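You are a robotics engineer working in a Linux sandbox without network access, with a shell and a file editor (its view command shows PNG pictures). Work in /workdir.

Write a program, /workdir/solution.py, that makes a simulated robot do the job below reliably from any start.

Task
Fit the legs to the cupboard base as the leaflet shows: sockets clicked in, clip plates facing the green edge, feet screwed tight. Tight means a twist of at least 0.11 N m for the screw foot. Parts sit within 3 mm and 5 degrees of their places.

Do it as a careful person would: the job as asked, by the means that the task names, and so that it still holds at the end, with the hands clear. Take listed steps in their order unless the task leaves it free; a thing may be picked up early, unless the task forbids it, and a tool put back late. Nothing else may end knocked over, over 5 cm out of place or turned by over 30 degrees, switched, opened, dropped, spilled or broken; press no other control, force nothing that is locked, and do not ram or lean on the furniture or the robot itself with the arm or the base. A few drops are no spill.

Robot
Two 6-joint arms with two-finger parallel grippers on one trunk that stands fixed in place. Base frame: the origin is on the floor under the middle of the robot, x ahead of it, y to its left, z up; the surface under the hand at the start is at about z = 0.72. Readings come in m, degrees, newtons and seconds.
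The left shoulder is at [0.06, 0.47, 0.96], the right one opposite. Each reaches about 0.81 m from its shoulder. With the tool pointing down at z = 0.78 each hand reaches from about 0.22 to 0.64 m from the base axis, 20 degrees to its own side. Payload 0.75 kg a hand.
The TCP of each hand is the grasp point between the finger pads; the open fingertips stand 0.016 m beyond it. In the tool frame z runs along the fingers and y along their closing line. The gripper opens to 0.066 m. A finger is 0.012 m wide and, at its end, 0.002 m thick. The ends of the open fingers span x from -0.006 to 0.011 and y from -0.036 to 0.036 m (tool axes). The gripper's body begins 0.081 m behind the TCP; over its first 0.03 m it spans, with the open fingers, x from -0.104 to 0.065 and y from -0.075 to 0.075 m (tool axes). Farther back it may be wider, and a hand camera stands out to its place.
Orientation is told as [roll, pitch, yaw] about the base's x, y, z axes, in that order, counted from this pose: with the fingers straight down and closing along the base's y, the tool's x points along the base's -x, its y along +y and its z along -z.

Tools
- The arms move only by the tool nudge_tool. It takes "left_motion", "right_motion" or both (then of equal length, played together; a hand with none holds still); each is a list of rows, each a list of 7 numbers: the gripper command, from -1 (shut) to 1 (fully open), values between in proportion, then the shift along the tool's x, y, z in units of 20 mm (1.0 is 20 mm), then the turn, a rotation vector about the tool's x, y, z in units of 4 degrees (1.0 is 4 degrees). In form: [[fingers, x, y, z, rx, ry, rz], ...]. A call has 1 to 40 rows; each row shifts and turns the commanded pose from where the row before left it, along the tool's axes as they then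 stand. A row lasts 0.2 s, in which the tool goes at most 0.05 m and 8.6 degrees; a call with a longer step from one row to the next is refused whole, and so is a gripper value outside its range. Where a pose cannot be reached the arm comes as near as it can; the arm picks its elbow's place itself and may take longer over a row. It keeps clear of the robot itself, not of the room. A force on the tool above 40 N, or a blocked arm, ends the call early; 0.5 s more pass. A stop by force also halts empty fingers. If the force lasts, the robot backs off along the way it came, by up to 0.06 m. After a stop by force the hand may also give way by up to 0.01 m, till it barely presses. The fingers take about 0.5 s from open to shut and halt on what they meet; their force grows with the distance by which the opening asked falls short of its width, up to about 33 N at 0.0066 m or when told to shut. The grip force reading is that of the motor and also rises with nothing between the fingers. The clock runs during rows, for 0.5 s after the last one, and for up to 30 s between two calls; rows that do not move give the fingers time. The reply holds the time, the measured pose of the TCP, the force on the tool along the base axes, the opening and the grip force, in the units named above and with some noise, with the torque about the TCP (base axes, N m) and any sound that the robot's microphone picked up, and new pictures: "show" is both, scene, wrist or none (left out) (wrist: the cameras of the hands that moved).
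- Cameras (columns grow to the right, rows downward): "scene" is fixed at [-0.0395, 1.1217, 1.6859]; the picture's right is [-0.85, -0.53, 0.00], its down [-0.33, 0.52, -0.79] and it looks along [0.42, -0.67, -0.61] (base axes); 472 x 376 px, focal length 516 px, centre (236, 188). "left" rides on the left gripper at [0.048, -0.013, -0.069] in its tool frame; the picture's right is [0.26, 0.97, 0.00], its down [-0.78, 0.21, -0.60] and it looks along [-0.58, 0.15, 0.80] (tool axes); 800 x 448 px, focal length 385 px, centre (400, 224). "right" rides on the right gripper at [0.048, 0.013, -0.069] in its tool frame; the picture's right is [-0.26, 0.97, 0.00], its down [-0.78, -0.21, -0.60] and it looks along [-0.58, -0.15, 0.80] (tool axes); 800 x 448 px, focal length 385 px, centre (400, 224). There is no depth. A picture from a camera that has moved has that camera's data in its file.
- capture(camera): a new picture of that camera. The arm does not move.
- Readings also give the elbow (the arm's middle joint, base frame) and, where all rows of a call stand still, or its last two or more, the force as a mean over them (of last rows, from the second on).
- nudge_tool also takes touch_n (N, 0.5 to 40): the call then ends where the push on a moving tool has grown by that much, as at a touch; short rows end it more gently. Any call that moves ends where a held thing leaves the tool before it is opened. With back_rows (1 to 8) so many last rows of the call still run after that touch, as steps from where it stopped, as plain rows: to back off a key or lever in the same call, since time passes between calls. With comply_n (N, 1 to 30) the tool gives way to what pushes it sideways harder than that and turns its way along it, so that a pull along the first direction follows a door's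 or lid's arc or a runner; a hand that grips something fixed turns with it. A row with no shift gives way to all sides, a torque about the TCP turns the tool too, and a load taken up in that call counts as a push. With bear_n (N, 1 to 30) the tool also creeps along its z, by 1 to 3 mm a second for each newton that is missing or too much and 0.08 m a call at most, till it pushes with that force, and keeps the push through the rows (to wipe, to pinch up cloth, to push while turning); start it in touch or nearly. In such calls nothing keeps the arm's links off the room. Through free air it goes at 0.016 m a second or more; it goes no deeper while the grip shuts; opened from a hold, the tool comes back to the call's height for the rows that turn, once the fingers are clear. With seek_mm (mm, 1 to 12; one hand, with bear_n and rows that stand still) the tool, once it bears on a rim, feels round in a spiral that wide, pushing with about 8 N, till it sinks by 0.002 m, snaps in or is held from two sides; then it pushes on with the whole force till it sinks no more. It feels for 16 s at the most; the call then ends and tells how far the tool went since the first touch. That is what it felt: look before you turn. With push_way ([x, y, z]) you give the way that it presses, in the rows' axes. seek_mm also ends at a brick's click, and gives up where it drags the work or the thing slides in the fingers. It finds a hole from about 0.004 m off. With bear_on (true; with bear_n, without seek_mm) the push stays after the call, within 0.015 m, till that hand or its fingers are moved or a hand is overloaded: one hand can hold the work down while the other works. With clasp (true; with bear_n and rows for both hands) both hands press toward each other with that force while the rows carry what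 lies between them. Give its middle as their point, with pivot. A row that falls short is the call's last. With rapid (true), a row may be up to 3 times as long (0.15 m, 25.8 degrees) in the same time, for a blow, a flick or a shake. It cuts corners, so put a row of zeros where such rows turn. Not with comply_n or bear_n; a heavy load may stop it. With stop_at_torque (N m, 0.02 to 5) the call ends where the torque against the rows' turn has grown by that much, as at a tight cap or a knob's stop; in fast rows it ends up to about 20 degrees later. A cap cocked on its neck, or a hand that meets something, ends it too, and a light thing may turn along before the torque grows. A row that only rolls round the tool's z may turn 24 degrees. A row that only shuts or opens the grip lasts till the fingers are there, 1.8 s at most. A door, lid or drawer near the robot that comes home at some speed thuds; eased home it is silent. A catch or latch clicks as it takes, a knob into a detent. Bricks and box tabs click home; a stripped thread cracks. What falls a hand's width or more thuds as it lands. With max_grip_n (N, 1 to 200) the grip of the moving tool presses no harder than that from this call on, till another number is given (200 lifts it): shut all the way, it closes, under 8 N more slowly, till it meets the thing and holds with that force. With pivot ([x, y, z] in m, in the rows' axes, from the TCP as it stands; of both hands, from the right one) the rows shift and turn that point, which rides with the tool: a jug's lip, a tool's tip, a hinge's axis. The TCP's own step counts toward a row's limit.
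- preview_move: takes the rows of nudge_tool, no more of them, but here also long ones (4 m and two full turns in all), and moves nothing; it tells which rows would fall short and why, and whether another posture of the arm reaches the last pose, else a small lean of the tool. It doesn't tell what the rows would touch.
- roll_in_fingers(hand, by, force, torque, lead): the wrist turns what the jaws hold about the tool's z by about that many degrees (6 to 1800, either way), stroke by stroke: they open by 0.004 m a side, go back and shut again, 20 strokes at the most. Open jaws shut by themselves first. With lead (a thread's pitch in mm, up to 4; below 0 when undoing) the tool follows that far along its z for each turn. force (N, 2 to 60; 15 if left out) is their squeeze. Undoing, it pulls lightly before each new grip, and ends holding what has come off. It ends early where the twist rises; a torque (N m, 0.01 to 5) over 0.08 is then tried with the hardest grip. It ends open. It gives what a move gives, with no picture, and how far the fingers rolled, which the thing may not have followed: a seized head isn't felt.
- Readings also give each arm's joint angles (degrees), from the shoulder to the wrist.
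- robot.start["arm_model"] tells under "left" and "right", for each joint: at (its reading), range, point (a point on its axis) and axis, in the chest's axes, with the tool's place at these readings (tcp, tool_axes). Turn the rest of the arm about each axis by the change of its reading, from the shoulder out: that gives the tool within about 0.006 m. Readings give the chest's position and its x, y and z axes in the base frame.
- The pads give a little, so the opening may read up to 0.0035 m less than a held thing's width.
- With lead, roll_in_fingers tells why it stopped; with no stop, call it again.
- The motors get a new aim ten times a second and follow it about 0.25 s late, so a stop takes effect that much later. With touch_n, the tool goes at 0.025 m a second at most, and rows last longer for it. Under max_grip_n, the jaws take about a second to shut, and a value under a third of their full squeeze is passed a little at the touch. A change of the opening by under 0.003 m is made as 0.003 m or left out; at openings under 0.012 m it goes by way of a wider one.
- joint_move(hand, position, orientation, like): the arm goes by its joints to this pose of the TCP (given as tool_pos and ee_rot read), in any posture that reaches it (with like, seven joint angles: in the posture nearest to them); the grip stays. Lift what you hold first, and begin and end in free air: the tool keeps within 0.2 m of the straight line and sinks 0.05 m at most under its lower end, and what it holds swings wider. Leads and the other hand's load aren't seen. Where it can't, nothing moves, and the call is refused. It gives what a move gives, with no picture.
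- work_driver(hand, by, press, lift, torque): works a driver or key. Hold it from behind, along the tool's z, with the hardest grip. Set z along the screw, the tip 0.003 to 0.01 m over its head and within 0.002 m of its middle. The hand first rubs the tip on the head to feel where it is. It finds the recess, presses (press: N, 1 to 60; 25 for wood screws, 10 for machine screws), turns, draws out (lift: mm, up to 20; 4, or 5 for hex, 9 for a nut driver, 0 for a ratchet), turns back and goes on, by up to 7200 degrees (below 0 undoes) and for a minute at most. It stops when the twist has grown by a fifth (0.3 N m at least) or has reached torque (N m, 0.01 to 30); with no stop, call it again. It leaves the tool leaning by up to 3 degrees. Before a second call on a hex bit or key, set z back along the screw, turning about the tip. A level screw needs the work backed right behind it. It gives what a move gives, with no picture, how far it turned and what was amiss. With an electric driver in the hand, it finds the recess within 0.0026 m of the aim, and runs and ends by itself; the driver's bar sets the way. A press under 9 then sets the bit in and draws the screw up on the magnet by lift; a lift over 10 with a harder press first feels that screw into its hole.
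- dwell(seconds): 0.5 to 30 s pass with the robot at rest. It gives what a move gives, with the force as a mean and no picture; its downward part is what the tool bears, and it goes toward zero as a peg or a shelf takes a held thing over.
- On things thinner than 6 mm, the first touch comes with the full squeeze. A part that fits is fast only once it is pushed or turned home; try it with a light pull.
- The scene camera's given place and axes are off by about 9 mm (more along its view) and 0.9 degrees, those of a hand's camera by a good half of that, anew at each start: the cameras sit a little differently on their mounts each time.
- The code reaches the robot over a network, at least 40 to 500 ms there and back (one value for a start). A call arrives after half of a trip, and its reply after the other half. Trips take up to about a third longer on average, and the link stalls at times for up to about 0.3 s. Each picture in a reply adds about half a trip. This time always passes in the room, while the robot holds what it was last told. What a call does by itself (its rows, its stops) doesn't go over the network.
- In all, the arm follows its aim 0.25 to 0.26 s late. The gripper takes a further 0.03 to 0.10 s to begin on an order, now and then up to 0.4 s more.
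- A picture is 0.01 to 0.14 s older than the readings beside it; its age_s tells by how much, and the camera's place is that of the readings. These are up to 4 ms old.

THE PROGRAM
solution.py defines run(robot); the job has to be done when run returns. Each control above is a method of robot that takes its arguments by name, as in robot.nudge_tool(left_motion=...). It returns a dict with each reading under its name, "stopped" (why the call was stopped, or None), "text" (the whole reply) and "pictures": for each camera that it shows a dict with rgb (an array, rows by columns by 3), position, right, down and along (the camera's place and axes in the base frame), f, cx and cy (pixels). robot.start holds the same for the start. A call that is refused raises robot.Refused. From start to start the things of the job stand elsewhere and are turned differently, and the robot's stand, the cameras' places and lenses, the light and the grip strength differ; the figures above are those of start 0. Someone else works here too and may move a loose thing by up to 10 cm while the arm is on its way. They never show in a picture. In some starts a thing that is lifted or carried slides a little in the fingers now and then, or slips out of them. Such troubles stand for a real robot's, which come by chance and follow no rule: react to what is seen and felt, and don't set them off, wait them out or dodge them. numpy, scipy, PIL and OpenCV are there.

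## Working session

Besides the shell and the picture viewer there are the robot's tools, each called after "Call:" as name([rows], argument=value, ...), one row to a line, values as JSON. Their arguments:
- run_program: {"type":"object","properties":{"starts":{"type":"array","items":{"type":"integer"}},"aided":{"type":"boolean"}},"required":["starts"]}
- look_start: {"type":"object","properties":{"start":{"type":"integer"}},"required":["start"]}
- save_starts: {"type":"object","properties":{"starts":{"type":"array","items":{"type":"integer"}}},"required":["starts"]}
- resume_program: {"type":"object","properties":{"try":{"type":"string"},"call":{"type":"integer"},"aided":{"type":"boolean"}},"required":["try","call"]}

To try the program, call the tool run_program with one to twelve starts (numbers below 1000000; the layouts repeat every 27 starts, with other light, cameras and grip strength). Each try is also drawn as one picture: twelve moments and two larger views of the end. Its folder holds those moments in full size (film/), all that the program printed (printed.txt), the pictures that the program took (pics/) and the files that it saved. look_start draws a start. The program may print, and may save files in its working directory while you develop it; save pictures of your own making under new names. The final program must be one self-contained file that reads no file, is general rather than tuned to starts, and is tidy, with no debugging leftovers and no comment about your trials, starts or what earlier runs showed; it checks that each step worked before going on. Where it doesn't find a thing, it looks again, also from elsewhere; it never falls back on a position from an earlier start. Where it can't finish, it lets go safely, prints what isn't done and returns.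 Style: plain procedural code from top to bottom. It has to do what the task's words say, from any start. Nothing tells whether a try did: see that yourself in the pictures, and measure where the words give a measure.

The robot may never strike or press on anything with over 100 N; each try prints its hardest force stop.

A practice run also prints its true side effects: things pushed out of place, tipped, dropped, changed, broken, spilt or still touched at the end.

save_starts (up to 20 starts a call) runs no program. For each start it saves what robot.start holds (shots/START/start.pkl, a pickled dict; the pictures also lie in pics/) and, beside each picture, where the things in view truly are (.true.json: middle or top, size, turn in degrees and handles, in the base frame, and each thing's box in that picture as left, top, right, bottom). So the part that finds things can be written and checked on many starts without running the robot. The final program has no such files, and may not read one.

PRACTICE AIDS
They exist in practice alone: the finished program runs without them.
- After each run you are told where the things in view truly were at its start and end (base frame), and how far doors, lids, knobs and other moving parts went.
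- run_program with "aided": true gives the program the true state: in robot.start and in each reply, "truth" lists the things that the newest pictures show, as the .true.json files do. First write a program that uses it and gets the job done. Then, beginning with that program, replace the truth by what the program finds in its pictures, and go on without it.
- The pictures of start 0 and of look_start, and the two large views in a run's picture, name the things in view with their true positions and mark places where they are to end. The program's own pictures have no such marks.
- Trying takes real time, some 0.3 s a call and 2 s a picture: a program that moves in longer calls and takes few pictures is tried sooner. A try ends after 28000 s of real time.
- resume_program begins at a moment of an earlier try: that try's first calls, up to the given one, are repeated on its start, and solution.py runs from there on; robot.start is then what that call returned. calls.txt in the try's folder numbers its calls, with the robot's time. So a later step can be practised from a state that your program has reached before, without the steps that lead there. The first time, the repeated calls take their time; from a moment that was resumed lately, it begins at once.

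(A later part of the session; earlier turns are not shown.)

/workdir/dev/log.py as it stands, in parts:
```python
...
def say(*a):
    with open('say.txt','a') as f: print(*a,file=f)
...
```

Call:
run_program(starts=[2,0,3,4], aided=true)

```text
start 2: the program ran to its end; ended at 748 s after 345 calls; force stops 0; side effects: none; picture: runs/014_start2/film.png
truly, at the start (base frame, m): leg tube middle [0.327, 0.117, 0.762], turned 94.0 degrees; leg tube middle [0.414, 0.304, 0.78], turned -165.0 degrees; leg tube middle [0.35, 0.019, 0.762], turned 124.0 degrees; leg tube middle [0.496, 0.357, 0.78], turned -62.0 degrees; plinth clip middle [0.345, -0.067, 0.733], turned -125.0 degrees; plinth clip middle [0.381, -0.255, 0.751], turned -143.0 degrees; leg socket middle [0.65, 0.215, 0.761], turned -90.0 degrees; leg socket middle [0.65, 0.3, 0.761], turned -90.0 degrees; leg socket middle [0.565, 0.215, 0.761], turned -90.0 degrees; leg socket middle [0.565, 0.3, 0.761], turned -90.0 degrees; screw foot middle [0.65, -0.195, 0.763], turned -90.0 degrees; screw foot middle [0.65, -0.28, 0.763], turned -90.0 degrees; screw foot middle [0.565, -0.195, 0.763], turned -90.0 degrees; screw foot middle [0.565, -0.28, 0.763], turned -90.0 degrees; cupboard base panel middle [0.54, 0.01, 0.747], turned -90.0 degrees; leg kit board middle [0.54, 0.01, 0.742], turned -90.0 degrees
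truly, at the end (base frame, m): leg tube middle [0.635, -0.078, 0.804], turned 86.0 degrees; leg tube middle [0.445, 0.098, 0.803], turned -177.0 degrees; leg tube middle [0.636, 0.098, 0.804], turned -177.0 degrees; leg tube middle [0.444, -0.078, 0.804], turned -59.0 degrees; plinth clip middle [0.439, 0.099, 0.801], turned -91.0 degrees; plinth clip middle [0.438, -0.078, 0.801], turned -90.0 degrees; leg socket middle [0.636, 0.098, 0.767], turned -75.0 degrees; leg socket middle [0.444, -0.078, 0.767], turned -122.0 degrees; leg socket middle [0.444, 0.098, 0.767], turned -101.0 degrees; leg socket middle [0.636, -0.078, 0.767], turned -132.0 degrees; screw foot middle [0.635, -0.078, 0.854], turned -99.0 degrees; screw foot middle [0.65, -0.28, 0.763], turned -90.0 degrees; screw foot middle [0.565, -0.195, 0.763], turned -90.0 degrees; screw foot middle [0.565, -0.28, 0.763], turned -90.0 degrees

start 0: the program ran to its end; ended at 1251 s after 551 calls; force stops 0; side effects: none; picture: runs/014_start0/film.png
truly, at the start (base frame, m): leg tube middle [0.335, 0.397, 0.762], turned 73.0 degrees; leg tube middle [0.485, 0.4, 0.78], turned -90.0 degrees; leg tube middle [0.447, 0.341, 0.78], turned 127.0 degrees; leg tube middle [0.417, 0.4, 0.78], turned -90.0 degrees; plinth clip middle [0.429, -0.075, 0.751], turned 152.0 degrees; plinth clip middle [0.4, -0.152, 0.751], turned 111.0 degrees; leg socket middle [0.65, 0.315, 0.761], turned -90.0 degrees; leg socket middle [0.65, 0.4, 0.761], turned -90.0 degrees; leg socket middle [0.565, 0.315, 0.761], turned -90.0 degrees; leg socket middle [0.565, 0.4, 0.761], turned -90.0 degrees; screw foot middle [0.65, -0.095, 0.763], turned -90.0 degrees; screw foot middle [0.65, -0.18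, 0.763], turned -90.0 degrees; screw foot middle [0.565, -0.095, 0.763], turned -90.0 degrees; screw foot middle [0.565, -0.18, 0.763], turned -90.0 degrees; cupboard base panel middle [0.54, 0.11, 0.747], turned -90.0 degrees; leg kit board middle [0.54, 0.11, 0.742], turned -90.0 degrees
truly, at the end (base frame, m): leg tube middle [0.443, 0.199, 0.804], turned 52.0 degrees; leg tube middle [0.636, 0.199, 0.804], turned -123.0 degrees; leg tube middle [0.636, 0.022, 0.803], turned -67.0 degrees; leg tube middle [0.443, 0.022, 0.803], turned -128.0 degrees; plinth clip middle [0.436, 0.199, 0.801], turned -91.0 degrees; plinth clip middle [0.437, 0.022, 0.801], turned -87.0 degrees; leg socket middle [0.636, 0.198, 0.768], turned -106.0 degrees; leg socket middle [0.443, 0.023, 0.767], turned -135.0 degrees; leg socket middle [0.443, 0.199, 0.767], turned -107.0 degrees; leg socket middle [0.635, 0.022, 0.767], turned -24.0 degrees; screw foot middle [0.319, 0.137, 0.738], turned -3.0 degrees; screw foot middle [0.439, 0.327, 0.761], turned 97.0 degrees; screw foot middle [0.565, -0.095, 0.763], turned -90.0 degrees; screw foot middle [0.636, 0.022, 0.854], turned -112.0 degrees

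start 3: the program ran to its end; ended at 1168 s after 447 calls; force stops 0; side effects: none; picture: runs/014_start3/film.png
truly, at the start (base frame, m): leg tube middle [0.323, 0.249, 0.762], turned 26.0 degrees; leg tube middle [0.485, 0.25, 0.78], turned -90.0 degrees; leg tube middle [0.336, 0.103, 0.762], turned 154.0 degrees; leg tube middle [0.474, 0.301, 0.78], turned 16.0 degrees; plinth clip middle [0.318, -0.208, 0.733], turned 155.0 degrees; plinth clip middle [0.429, -0.219, 0.751], turned -81.0 degrees; leg socket middle [0.65, 0.165, 0.761], turned -90.0 degrees; leg socket middle [0.65, 0.25, 0.761], turned -90.0 degrees; leg socket middle [0.565, 0.165, 0.761], turned -90.0 degrees; leg socket middle [0.565, 0.25, 0.761], turned -90.0 degrees; screw foot middle [0.65, -0.245, 0.763], turned -90.0 degrees; screw foot middle [0.65, -0.33, 0.763], turned -90.0 degrees; screw foot middle [0.565, -0.245, 0.763], turned -90.0 degrees; screw foot middle [0.565, -0.33, 0.763], turned -90.0 degrees; cupboard base panel middle [0.54, -0.04, 0.747], turned -90.0 degrees; leg kit board middle [0.54, -0.04, 0.742], turned -90.0 degrees
truly, at the end (base frame, m): leg tube middle [0.444, 0.049, 0.804], turned 12.0 degrees; leg tube middle [0.635, 0.049, 0.804], turned 152.0 degrees; leg tube middle [0.635, -0.127, 0.804], turned 114.0 degrees; leg tube middle [0.443, -0.126, 0.804], turned -135.0 degrees; plinth clip middle [0.264, -0.133, 0.733], turned 164.0 degrees; plinth clip middle [0.438, -0.126, 0.802], turned -90.0 degrees; leg socket middle [0.443, -0.127, 0.768], turned -146.0 degrees; leg socket middle [0.635, -0.128, 0.768], turned -133.0 degrees; leg socket middle [0.636, 0.048, 0.767], turned -174.0 degrees; leg socket middle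 [0.444, 0.048, 0.767], turned -122.0 degrees; screw foot middle [0.65, -0.245, 0.763], turned -90.0 degrees; screw foot middle [0.65, -0.33, 0.763], turned -90.0 degrees; screw foot middle [0.565, -0.245, 0.763], turned -90.0 degrees; screw foot middle [0.565, -0.33, 0.763], turned -90.0 degrees

start 4: the program ran to its end; ended at 847 s after 361 calls; force stops 0; side effects: none; picture: runs/014_start4/film.png
truly, at the start (base frame, m): leg tube middle [0.496, 0.224, 0.78], turned 78.0 degrees; leg tube middle [0.474, 0.124, 0.78], turned 46.0 degrees; leg tube middle [0.477, 0.297, 0.762], turned 163.0 degrees; plinth clip middle [0.311, -0.2, 0.733], turned 109.0 degrees; plinth clip middle [0.381, -0.378, 0.751], turned -166.0 degrees; leg socket middle [0.65, 0.115, 0.761], turned -90.0 degrees; leg socket middle [0.65, 0.2, 0.761], turned -90.0 degrees; leg socket middle [0.565, 0.115, 0.761], turned -90.0 degrees; leg socket middle [0.565, 0.2, 0.761], turned -90.0 degrees; screw foot middle [0.65, -0.295, 0.763], turned -90.0 degrees; screw foot middle [0.65, -0.38, 0.763], turned -90.0 degrees; screw foot middle [0.565, -0.295, 0.763], turned -90.0 degrees; screw foot middle [0.565, -0.38, 0.763], turned -90.0 degrees; cupboard base panel middle [0.54, -0.09, 0.747], turned -90.0 degrees; leg kit board middle [0.54, -0.09, 0.742], turned -90.0 degrees
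truly, at the end (base frame, m): leg tube middle [0.297, 0.031, 0.736], turned -92.0 degrees; leg tube middle [0.49, 0.225, 0.78], turned 79.0 degrees; leg tube middle [0.469, 0.125, 0.78], turned 46.0 degrees; leg tube middle [0.477, 0.297, 0.762], turned 163.0 degrees; plinth clip middle [0.311, -0.2, 0.733], turned 109.0 degrees; plinth clip middle [0.38, -0.378, 0.751], turned -165.0 degrees; leg socket middle [0.612, 0.002, 0.787], turned -69.0 degrees; leg socket middle [0.633, -0.175, 0.773], turned -133.0 degrees; leg socket middle [0.56, 0.116, 0.761], turned -90.0 degrees; leg socket middle [0.446, -0.145, 0.78], turned 2.0 degrees; screw foot middle [0.648, -0.293, 0.763], turned -90.0 degrees; screw foot middle [0.649, -0.378, 0.763], turned -90.0 degrees; screw foot middle [0.563, -0.294, 0.763], turned -90.0 degrees; screw foot middle [0.564, -0.379, 0.763], turned -90.0 degrees
```

```bash
cd /workdir; cat > dev/sm.sh <<'E'
#!/bin/bash
# summary of a run: sm.sh run [from-pattern] [to-pattern]
sed -n "/${2:-STEP}/,/${3:-ZZZ}/p" /workdir/runs/$1/say.txt | grep -E "see |PLAN|SEARCH|FOUND|snap|GAVE|reach|STROKES|STEP|Error|thud|left the|stopped|crack" | sed -E 's/ +/ /g; s/sight_resting<//; s/<bring//; s/ leg None//; s/hover_over<//; s/ yaw [-0-9.]+ err/ err/; s/ cpu [0-9.]+//' | cut -c1-${4:-190}
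E
chmod +x dev/sm.sh; dev/sm.sh 014_start4 | head -50
```

```text
STEP socket 0
PLAN socket [ 96. -88.] left cost 4.8 tilt 30 from [110.3 289.7 760. ] relay [-40. 50.]
 see take_hold socket ok worth 0.99 202/204 moved [ 0.4 -0.5 0.7 0.2 -0.2 -0.6] lean 0.2 TRUE [110 290 761] tilt 0 err [ 0.7 -0.9 -0.2]
 see sight_held<set_down socket ok worth 0.97 255/264 moved [ 0.1 0.2 0.7 0.2 -0.4 0. ] lean 0.8 TRUE [-41 51 810] tilt 1 err [ 0.3 -0.7 0.1]
 see let_go<set_down socket ok worth 0.99 195/196 moved [ 0.5 -0.3 -0.3 0.8 0.9 -0.4] lean 0.1 TRUE [-36 48 777] tilt 0 err [ 0.2 -0.5 -0.3]
PLAN socket [ 96. -88.] right cost -2.7 tilt 20 from [-35.8 47.5 776.7] relay None
 see take_hold socket ok worth 1.00 214/214 moved [ 0. 1.3 -0.3 -0.1 0.1 0.2] lean 0.1 TRUE [-36 48 777] tilt 0 err [ 0.3 0.8 -0.6]
 see sight_held<put_on_leg socket ok worth 0.96 290/297 moved [-0.4 -0.4 1.1 0.2 0.1 -0.1] lean 0.8 TRUE [ 94 -88 806] tilt 1 err [ 0.6 0.9 -0.8]
#63 press_home<put_on_leg r t155 n2 [ 96.4 -87.4 779.3] q [26 63 41 2 59 -4] F [ 0 -1 23] w38.1 low [ 94.7 -88.2 745.5] ['heard: snap']
 see let_go<put_on_leg socket leg 0 ok worth 0.99 189/191 moved [ 0.3 -0.2 0.3 1.1 -1.7 0.6] lean 1.7 TRUE [ 95 -89 768] tilt 2 err [ 0.3 0.5 -0.7]
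STEP socket 1
PLAN socket [96. 88.] left cost 12.8 tilt 50 from [ 25.2 289.7 760.5] relay None
 see take_hold socket ok worth 0.84 87/103 moved [-0. -0.4 0.6 0. -0.4 0.4] lean 0.3 TRUE [ 25 290 761] tilt 0 err [ 0.2 -0.8 0.2]
#75 travel<put_on_leg l t181 n24 [ 7.3 297.2 797.4] q [-11 62 51 -52 85 103] F [-6 0 0] w38.1 low [ -0.1 294.9 759. ] stopped in row 5 (left hand): the arm was blocked; the commanded pose is
 see sight_held<set_down socket ok worth 0.67 159/227 moved [ 0.7 0.6 -0.7 1.8 -1.9 -0. ] lean 2.8 TRUE [-33 3 803] tilt 3 err [ 0.9 -0.2 -0.4]
 see let_go<set_down socket ok worth 0.85 138/162 moved [ 0. -0.1 -0.2 -0.2 0. -0.1] lean 0.3 TRUE [-31 2 777] tilt 0 err [ 0.2 -0.3 -0.2]
PLAN socket [96. 88.] left cost 11.1 tilt 50 from [-30.8 1.7 776.8] relay None
 see take_hold socket ok worth 0.82 127/154 moved [ 0.4 -0.1 0.3 0. 0. -1.1] lean 0.3 TRUE [-31 2 777] tilt 0 err [ 0.6 -0.4 0. ]
 see sight_held<put_on_leg socket ok worth 0.71 180/253 moved [ 0.4 -0.2 1. -0.2 -0.3 -0.1] lean 0.9 TRUE [ 94 92 802] tilt 1 err [ 1.1 -0. -0.3]
 see sight_held<put_on_leg socket ok worth 0.71 179/253 moved [ 0.2 -0.3 0.1 0.1 0.1 -0. ] lean 0.6 TRUE [ 95 89 790] tilt 0 err [ 1.2 -0.4 0.8]
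 see sight_held<put_on_leg socket ok worth 0.70 178/254 moved [ 0.3 -0.3 0.1 0.1 0. 0.1] lean 0.5 TRUE [ 97 88 792] tilt 1 err [ 1.2 -1.2 0.8]
 see sight_held<put_on_leg socket ok worth 0.73 184/253 moved [ 0.3 -0.3 0.2 0. 0.1 0. ] lean 0.2 TRUE [ 98 90 792] tilt 0 err [ 2. -1.4 0.4]
 see sight_held<put_on_leg socket ok worth 0.72 181/251 moved [-0.3 0.1 0.2 1.5 2.1 0. ] lean 2.5 TRUE [ 94 90 791] tilt 2 err [ 1.6 -2. 0.9]
 see sight_held<put_on_leg socket ok worth 0.68 171/253 moved [ 0.3 -0.3 0.1 0.1 0.2 -0.1] lean 0.1 TRUE [ 94 92 788] tilt 0 err [ 2. -2.4 1. ]
 see sight_held<put_on_leg socket ok worth 0.70 177/253 moved [ 0.2 -0.2 0. 0.1 0.1 0. ] lean 0.6 TRUE [ 93 89 788] tilt 1 err [ 2.9 -2.1 0.9]
 see sight_held<put_on_leg socket ok worth 0.67 170/253 moved [ 0.1 -0.1 0.1 0.1 0.1 0. ] lean 0.1 TRUE [ 97 90 788] tilt 0 err [ 2.7 -2.2 1.1]
 see sight_held<put_on_leg socket ok worth 0.67 171/254 moved [ 0.1 -0.1 0.1 0.1 0.1 -0. ] lean 0.6 TRUE [ 94 93 787] tilt 0 err [ 2.4 -2.1 0.7]
 see sight_held<put_on_leg socket ok worth 0.73 184/253 moved [ 0.1 -0.1 0. 0. 0.1 -0.1] lean 0.5 TRUE [ 94 94 791] tilt 1 err [ 3.2 -3.1 0.5]
 see sight_held<put_on_leg socket ok worth 0.71 180/252 moved [ 0.2 -0.2 0. -0.6 -0.5 0.1] lean 0.9 TRUE [ 92 92 790] tilt 1 err [ 2.8 -3.2 1.4]
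 see sight_held<put_on_leg socket ok worth 0.72 183/253 moved [-0. 0. 0.1 0.4 0.3 -0. ] lean 0.7 TRUE [ 91 89 790] tilt 1 err [ 3.4 -2.2 0.6]
 see sight_held<put_on_leg socket ok worth 0.70 118/165 moved [-1.9 1.6 0.5 5.7 6.2 -0.1] lean 8.3 TRUE [ 91 89 790] tilt 8 err [ 3. -2.4 0.9]
 see sight_held<put_on_leg socket ok worth 0.68 118/165 moved [-0.1 -0.1 -0. 0.1 0.1 -0.1] lean 1.8 TRUE [ 87 88 782] tilt 2 err [ 3.1 -3.3 1.4]
 see sight_held<set_down socket ok worth 0.73 114/157 moved [ 0.2 -0.2 -10.2 -0.6 -0.5 0.2] lean 0.8 TRUE [-48 49 790] tilt 1 err [ 4.1 -1.3 1. ]
 see let_go<set_down socket ok worth 0.71 118/167 moved [-0.4 0.7 1. -0.7 0.6 -0.2] lean 0.5 TRUE [-45 51 777] tilt 0 err [ 4.3 -1.2 1. ]
PLAN socket [96. 88.] left cost 10.7 tilt 50 from [110.1 204.7 760.8] relay None
 see take_hold socket ok worth 0.78 141/181 moved [-3.5 -1.2 0.6 0.4 -0.3 -2.4] lean 0.4 TRUE [105 207 761] tilt 0 err [ 1.6 -3.4 0.4]
 see sight_held<put_on_leg socket ok worth 0.70 191/269 moved [ 0.7 -1. 0.6 -1.9 -2.7 -0. ] lean 3.4 TRUE [ 93 89 805] tilt 4 err [ 2.9 -2.8 0.8]
 see sight_held<set_down socket ok worth 0.67 137/195 moved [-0. 0.1 -0.1 0.1 0.1 0. ] lean 0.2 TRUE [-95 1 804] tilt 0 err [ 3.1 -2.4 0.7]
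 see let_go<set_down socket ok worth 0.82 159/195 moved [-0.3 0.8 0.3 -0.4 0.4 -0.4] lean 0.5 TRUE [-94 3 777] tilt 0 err [ 3.4 -1.2 0.3]
PLAN socket [96. 88.] left cost 10.5 tilt 50 from [-90.6 1.8 777.3] relay None
 see take_hold socket ok worth 0.73 135/184 moved [ 1.1 -0.5 0.6 -0.2 -0.1 -1. ] lean 0.3 TRUE [-94 3 777] tilt 0 err [ 4.6 -1.7 0.9]
 see sight_held<put_on_leg socket ok worth 0.73 200/267 moved [-0. -0.5 -0.1 0.2 -0. 0.3] lean 0.4 TRUE [ 93 92 805] tilt 0 err [ 3.4 -2.6 0.7]
 see let_go<put_on_leg socket leg 1 ok worth 0.84 162/193 moved [-0.3 -0.1 3.7 -5.4 -5.6 1.7] lean 4.7 TRUE [ 90 92 770] tilt 6 err [ 1.6 -1.4 0.7]
 see take_hold<press_again socket leg 1 ok worth 0.89 164/185 moved [ 0.4 -0.5 0.4 -0.5 -0. 1.7] lean 5.1 TRUE [ 90 92 770] tilt 6 err [ 2. -1.9 1. ]
 see let_go<press_again socket leg 1 FAILED worth 0.16 25/155 moved [ 0.4 -0.6 10.7 3.8 1. -1.8] lean 8.0 TRUE [ 72 92 787] tilt 2 err [ 8.1 -2.7 -9.4]
 see find_again<let_go socket leg 1 FAILED worth 0.17 12/69 moved [ 0. -0.2 -4.3 0.1 0.1 0.6] lean 6.0 TRUE [ 72 92 787] tilt 2 err [ 7.7 -2.3 -24.5]
SEARCH find_again<let_go<press_again [ 79.7 89.9 766.9]
 see search<find_again foot FAILED worth 0.45 27/39 moved [-3.1 4.6 3.3 -0. -0. 0. ] lean 0.3 TRUE [ 108 -203 763] tilt 0 err [-1.1 2.5 1.8]
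 see search<find_again socket FAILED worth -0.98 9/344 moved [ 5.1 -3.1 0.9 -0. 0. 0.3] lean 0.5 TRUE [ 72 92 787] tilt 2 err [-107.6 -45.2 -8.1]
 see search<find_again tube FAILED worth 0.36 153/267 moved [-5.9 0.5 3.7 -0. 0.1 -0. ] lean 0.5 TRUE [-71 215 780] tilt 0 err [ 0.3 -0.2 1.7]
```

View /workdir/runs/014_start4/film.png

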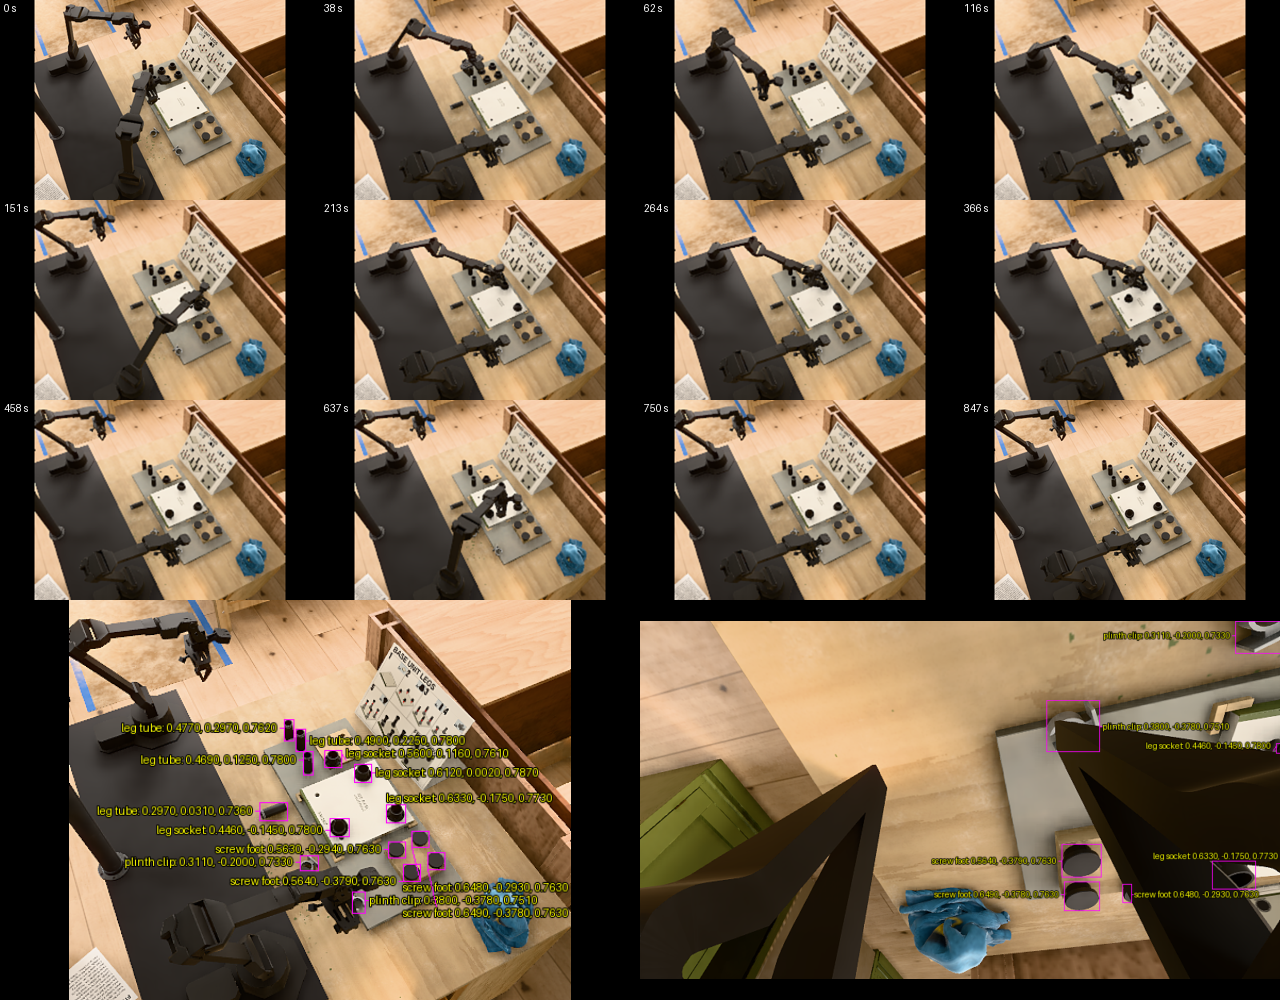

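```bash
cd /workdir && ls . src dev runs && wc -l src/*.py && cat src/a_math.py src/b_shapes.py
```

```text
.:
dev
pics
runs
shots
solution.py
src
start0

dev:
cache
cal.pkl
dv.py
e1.py
e2.py
e3.py
e4.py
e5.py
exp.py
geo0.py
lib0.py
lib1.py
log.py
m2.py
mk.sh
mont.py
ov.py
ov2.py
plot.py
pp.sh
sm.sh
t1.py
t10.py
t11.py
t12.py
t13.py
t14.py
t2.py
t20.py
t21.py
t22.py
t23.py
t24.py
t25.py
t26.py
t27.py
t28.py
t29.py
t3.py
t30.py
t31.py
t32.py
t4.py
t5.py
t6.py
t7.py
t8.py
t9.py

runs:
002_start1
004_start0
005_start1
006_start0
006_start5
006_start7
007_start3
007_start7
008_start0
008_start2
008_start3
008_start5
009_start2
010_start0
010_start2
010_start3
010_start5
011_start2
012_start0
012_start1
012_start12
012_start18
012_start22
012_start23
012_start24
012_start26
012_start3
012_start4
012_start5
012_start8
013_start2
013_start5
014_start0
014_start2
014_start3
014_start4

src:
a_math.py
b_shapes.py
c_see.py
d_move.py
e_calib.py
f_parts.py
g_plan.py
h_work.py
i_screw.py
j_run.py
  149 src/a_math.py
   79 src/b_shapes.py
  155 src/c_see.py
  174 src/d_move.py
  201 src/e_calib.py
  276 src/f_parts.py
  181 src/g_plan.py
  213 src/h_work.py
   71 src/i_screw.py
   42 src/j_run.py
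 1541 total
"""Fit four legs to a cupboard base: sockets, tubes, plinth clips and screw feet, in the leaflet's order.

All places are told in the panel's frame: x from the green edge to the back, y to the left, z up from the floor.
Poses are 4 x 4 matrices, lengths are in metres and angles in radians.
"""
from functools import partial
from itertools import product

import cv2
import numpy as np
from scipy.spatial.transform import Rotation

cv2.setNumThreads(1)
MM = 0.001
DEG = np.pi / 180
HANDS = ("left", "right")
OTHER = {"left": "right", "right": "left"}
SIDE = {"left": 1, "right": -1}
WORK_AHEAD = 0.52


# ---------------------------------------------------------------- poses

def pose(rotation=None, place=(0, 0, 0)):
    T = np.eye(4)
    if rotation is not None:
        T[:3, :3] = rotation
    T[:3, 3] = place
    return T


def shift(x=0.0, y=0.0, z=0.0):
    return pose(None, (x, y, z))


def turn_z(angle):
    c, s = np.cos(angle), np.sin(angle)
    return np.array([[c, -s, 0, 0], [s, c, 0, 0], [0, 0, 1, 0], [0, 0, 0, 1.0]])


def turn_y(angle):
    c, s = np.cos(angle), np.sin(angle)
    return np.array([[c, 0, s, 0], [0, 1, 0, 0], [-s, 0, c, 0], [0, 0, 0, 1.0]])


def inverse(T):
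    return pose(T[:3, :3].T, -T[:3, 3] @ T[:3, :3])


def moved(T, points):
    return np.asarray(points) @ T[:3, :3].T + T[:3, 3]


def from_step(step):
    """The pose of a shift and a rotation vector."""
    return pose(cv2.Rodrigues(np.array(step[3:6], float))[0], step[:3])


def to_step(T):
    return np.r_[T[:3, 3], Rotation.from_matrix(T[:3, :3]).as_rotvec()]


def length(vector):
    return float(np.linalg.norm(vector))


def wrapped(angle):
    return (angle + np.pi) % (2 * np.pi) - np.pi


def heading(vector):
    return float(np.arctan2(vector[1], vector[0]))


def lean(T):
    """How far the z axis of a pose is from upright."""
    return float(np.arccos(np.clip(T[2, 2], -1, 1)))


def between(A, B, share):
    return A @ from_step(to_step(inverse(A) @ B) * share)


# ---------------------------------------------------------------- the arms' geometry

UPPER_ARM = np.array([0.05955, 0.0, 0.3])
FOREARM = 0.3
WRIST_TO_TCP = 0.1997
SHOULDERS = {"left": np.array([0.06, 0.47, 0.96]), "right": np.array([0.06, -0.47, 0.96])}
FINGERS_DOWN = turn_y(np.pi)


def forward(q):
    """The tool's pose, seen from the shoulder."""
    return (turn_z(q[0]) @ turn_y(q[1]) @ shift(*UPPER_ARM) @ turn_y(q[2]) @ shift(z=FOREARM)
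            @ turn_z(q[3]) @ turn_y(q[4]) @ turn_z(q[5]) @ shift(z=WRIST_TO_TCP))


def backward(T):
    """The joint angles for a tool pose seen from the shoulder; the elbow is straight where it is too far."""
    wrist = T[:3, 3] - T[:3, 2] * WRIST_TO_TCP
    upper, bent = length(UPPER_ARM), np.arctan2(UPPER_ARM[0], UPPER_ARM[2])
    elbow = np.arccos(np.clip((wrist @ wrist - upper ** 2 - FOREARM ** 2) / (2 * upper * FOREARM), -1, 1))
    waist = heading(wrist)
    shoulder = (np.arctan2(np.hypot(wrist[0], wrist[1]), wrist[2]) - bent
                - np.arctan2(FOREARM * np.sin(elbow), upper + FOREARM * np.cos(elbow)))
    rest = (turn_z(waist) @ turn_y(shoulder + elbow + bent)).T[:3, :3] @ T[:3, :3]
    return np.array([waist, shoulder, elbow + bent, np.arctan2(rest[1, 2], rest[0, 2]),
                     np.arccos(np.clip(rest[2, 2], -1, 1)), np.arctan2(rest[2, 1], -rest[2, 0])])


def weight_on(q):
    """About what torque the arm's own weight puts on each joint."""
    pitch = q[1] + q[2]
    wrist = 0.8 * (np.sin(pitch) * np.cos(q[4]) + np.cos(pitch) * np.sin(q[4]) * np.cos(q[3]))
    elbow = 3.75 * np.sin(pitch) + wrist
    return np.array([0, 6.2 * np.sin(q[1] + 0.2) + elbow, elbow, 0, wrist, 0])


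def aimed(toward, tilt):
    """Fingers that lean from straight down by tilt toward a heading, and close along a level line."""
    return turn_z(toward) @ turn_y(-tilt) @ FINGERS_DOWN


def read_joints(reply, hand):
    rotation = Rotation.from_euler("xyz", reply[hand + "_ee_rot"], degrees=True).as_matrix()
    return backward(pose(rotation, np.array(reply[hand + "_tool_pos"]) - SHOULDERS[hand]) @ FINGERS_DOWN)


def picture_pose(picture):
    u, _, v = np.linalg.svd(np.array([picture["right"], picture["down"], picture["along"]], float).T)
    return pose(u @ v, picture["position"])


# An arm's model: six joint offsets, the shoulder's place, the camera's shift and turn, and the sag of three joints.

def true_tool(model, q):
    sag = np.array([0, model[15], model[16], 0, model[17], 0])
    return shift(*model[6:9]) @ forward(q + model[:6] + sag * weight_on(q))


def true_camera(model, mount, q):
    return true_tool(model, q) @ mount @ from_step(model[9:15])


def joints_for(model, tool):
    q = backward(shift(*-model[6:9]) @ tool) - model[:6]
    return q - np.array([0, model[15], model[16], 0, model[17], 0]) * weight_on(q)


# ---------------------------------------------------------------- the kit's shapes

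def ring(radius, z, count=40, centre=(0, 0)):
    angles = np.arange(count) * 2 * np.pi / count
    return np.c_[centre[0] + radius * np.cos(angles), centre[1] + radius * np.sin(angles), np.full(count, z)]


def drum(radius, low, high):
    return np.vstack([ring(radius, low), ring(radius, high)])


def block(xs, ys, zs):
    return np.array([(x, y, z) for x in xs for y in ys for z in zs], float)


TABLE_Z, BOARD_Z, PANEL_Z = 0.72, 0.738, 0.756
PANEL_FACE = np.array([(-0.132, -0.132, PANEL_Z), (0.14, -0.132, PANEL_Z), (0.14, 0.132, PANEL_Z), (-0.132, 0.132, PANEL_Z)])
HOLES = [np.array([x, y, PANEL_Z]) for x in (0.096, -0.096) for y in (-0.088, 0.088)]
HOLE_RIMS = [ring(0.0078, PANEL_Z, 24, hole)[::-1] for hole in HOLES]

# The board, the panel in its jig, and the two holders: their spans along x and y, and their tops.
LEVELS = [((-0.165, 0.165), (-0.37, 0.37), BOARD_Z), ((-0.152, 0.152), (-0.144, 0.144), 0.748),
          ((-0.14, 0.14), (-0.132, 0.132), PANEL_Z), ((0, 0.137), (0.178, 0.317), 0.75), ((0, 0.137), (-0.317, -0.178), 0.764)]

# Each part's frame has its origin at its lower end and z along its axis; a clip's plate lies toward its x.
COUNTS = {"socket": 4, "tube": 4, "clip": 2, "foot": 4}
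DRUMS = {"socket": [(0.0072, 0, 0.01), (0.029, 0.01, 0.014), (0.02, 0.014, 0.042)],
         "tube": [(0.016, 0, 0.085)],
         "foot": [(0.011, 0, 0.024), (0.0182, 0.024, 0.04), (0.025, 0.04, 0.0455)]}
BORES = {"socket": (0.0165, 0.042), "tube": (0.0123, 0.085)}
# The ways in which the round parts can rest: leaning by so many degrees, and sunk so deep into a hole.
STANDING = [("socket", 0, 0.01), ("socket", 0, 0), ("tube", 0, 0), ("foot", 0, 0.024), ("foot", 0, 0)]
FALLEN = [("socket", 25, 0), ("socket", 108, 0), ("socket", 180, 0), ("tube", 90, 0), ("foot", 71, 0), ("foot", 180, 0)]
CLIP_ANGLES = np.linspace(-149, 149, 21) * DEG
CLIP_RING = [np.array([(r * np.cos(a), r * np.sin(a), z) for r in (0.0165, 0.02) for a in pair for z in (0, 0.018)])
             for pair in zip(CLIP_ANGLES[::2], CLIP_ANGLES[2::2])]
CLIP_PLATE = block((0.0265, 0.0302), (-0.022, 0.022), (0, 0.026))
PIECES = {kind: [drum(*one) for one in drums] for kind, drums in DRUMS.items()}
PIECES["clip"] = CLIP_RING + [block((0.018, 0.0265), (-0.0075, 0.0075), (0, 0.018)), CLIP_PLATE]
MIDDLES = {"socket": (0, 0, 0.021), "tube": (0, 0, 0.0425), "clip": (0, 0, 0.009), "foot": (0, 0, 0.023)}


def arc(radius, z):
    return np.c_[radius * np.cos(CLIP_ANGLES), radius * np.sin(CLIP_ANGLES), np.full(len(CLIP_ANGLES), z)]


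def ground_under(points):
    heights = np.full(points.shape[:-1], TABLE_Z)
    for (x0, x1), (y0, y1), top in LEVELS:
        heights[(points[..., 0] > x0) & (points[..., 0] < x1) & (points[..., 1] > y0) & (points[..., 1] < y1)] = top
    return heights


def lowest(kind, T):
    return min(moved(T, piece)[:, 2].min() for piece in PIECES[kind])


def middle(part):
    return moved(part["pose"], MIDDLES[part["kind"]])


def outside_by(kind, points):
    """How far points in a round part's frame lie outside it."""
    out = np.hypot(points[:, 0], points[:, 1])
    return np.min([np.maximum(out - radius, np.maximum(low - points[:, 2], points[:, 2] - high))
                   for radius, low, high in DRUMS[kind]], axis=0)


def finger_blades(opening):
    blade = np.vstack([block((-0.0014, 0.0086), (0, 0.0016), (0.0172,)), block((-0.018, 0.018), (0.0045, 0.0223), (-0.03,))])
    return [(blade + (0, opening / 2, 0)) * (1, side, 1) for side in (-1, 1)]


def finger_pieces(opening):
    blade = np.vstack([block((-0.0014, 0.0086), (0, 0.0016), (0.0172,)), block((-0.03, 0.025), (0.007, 0.037), (-0.063,))])
    knuckle = drum(0.013, 0.005, 0.027)[::2, [0, 2, 1]] + (0.0145, 0, -0.0455)
    root = block((-0.03, 0.024), (0.006, 0.03), (-0.08, -0.05))
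    return [(piece + (0, opening / 2, 0)) * (1, side, 1) for side in (-1, 1) for piece in (blade, knuckle, root)]
```

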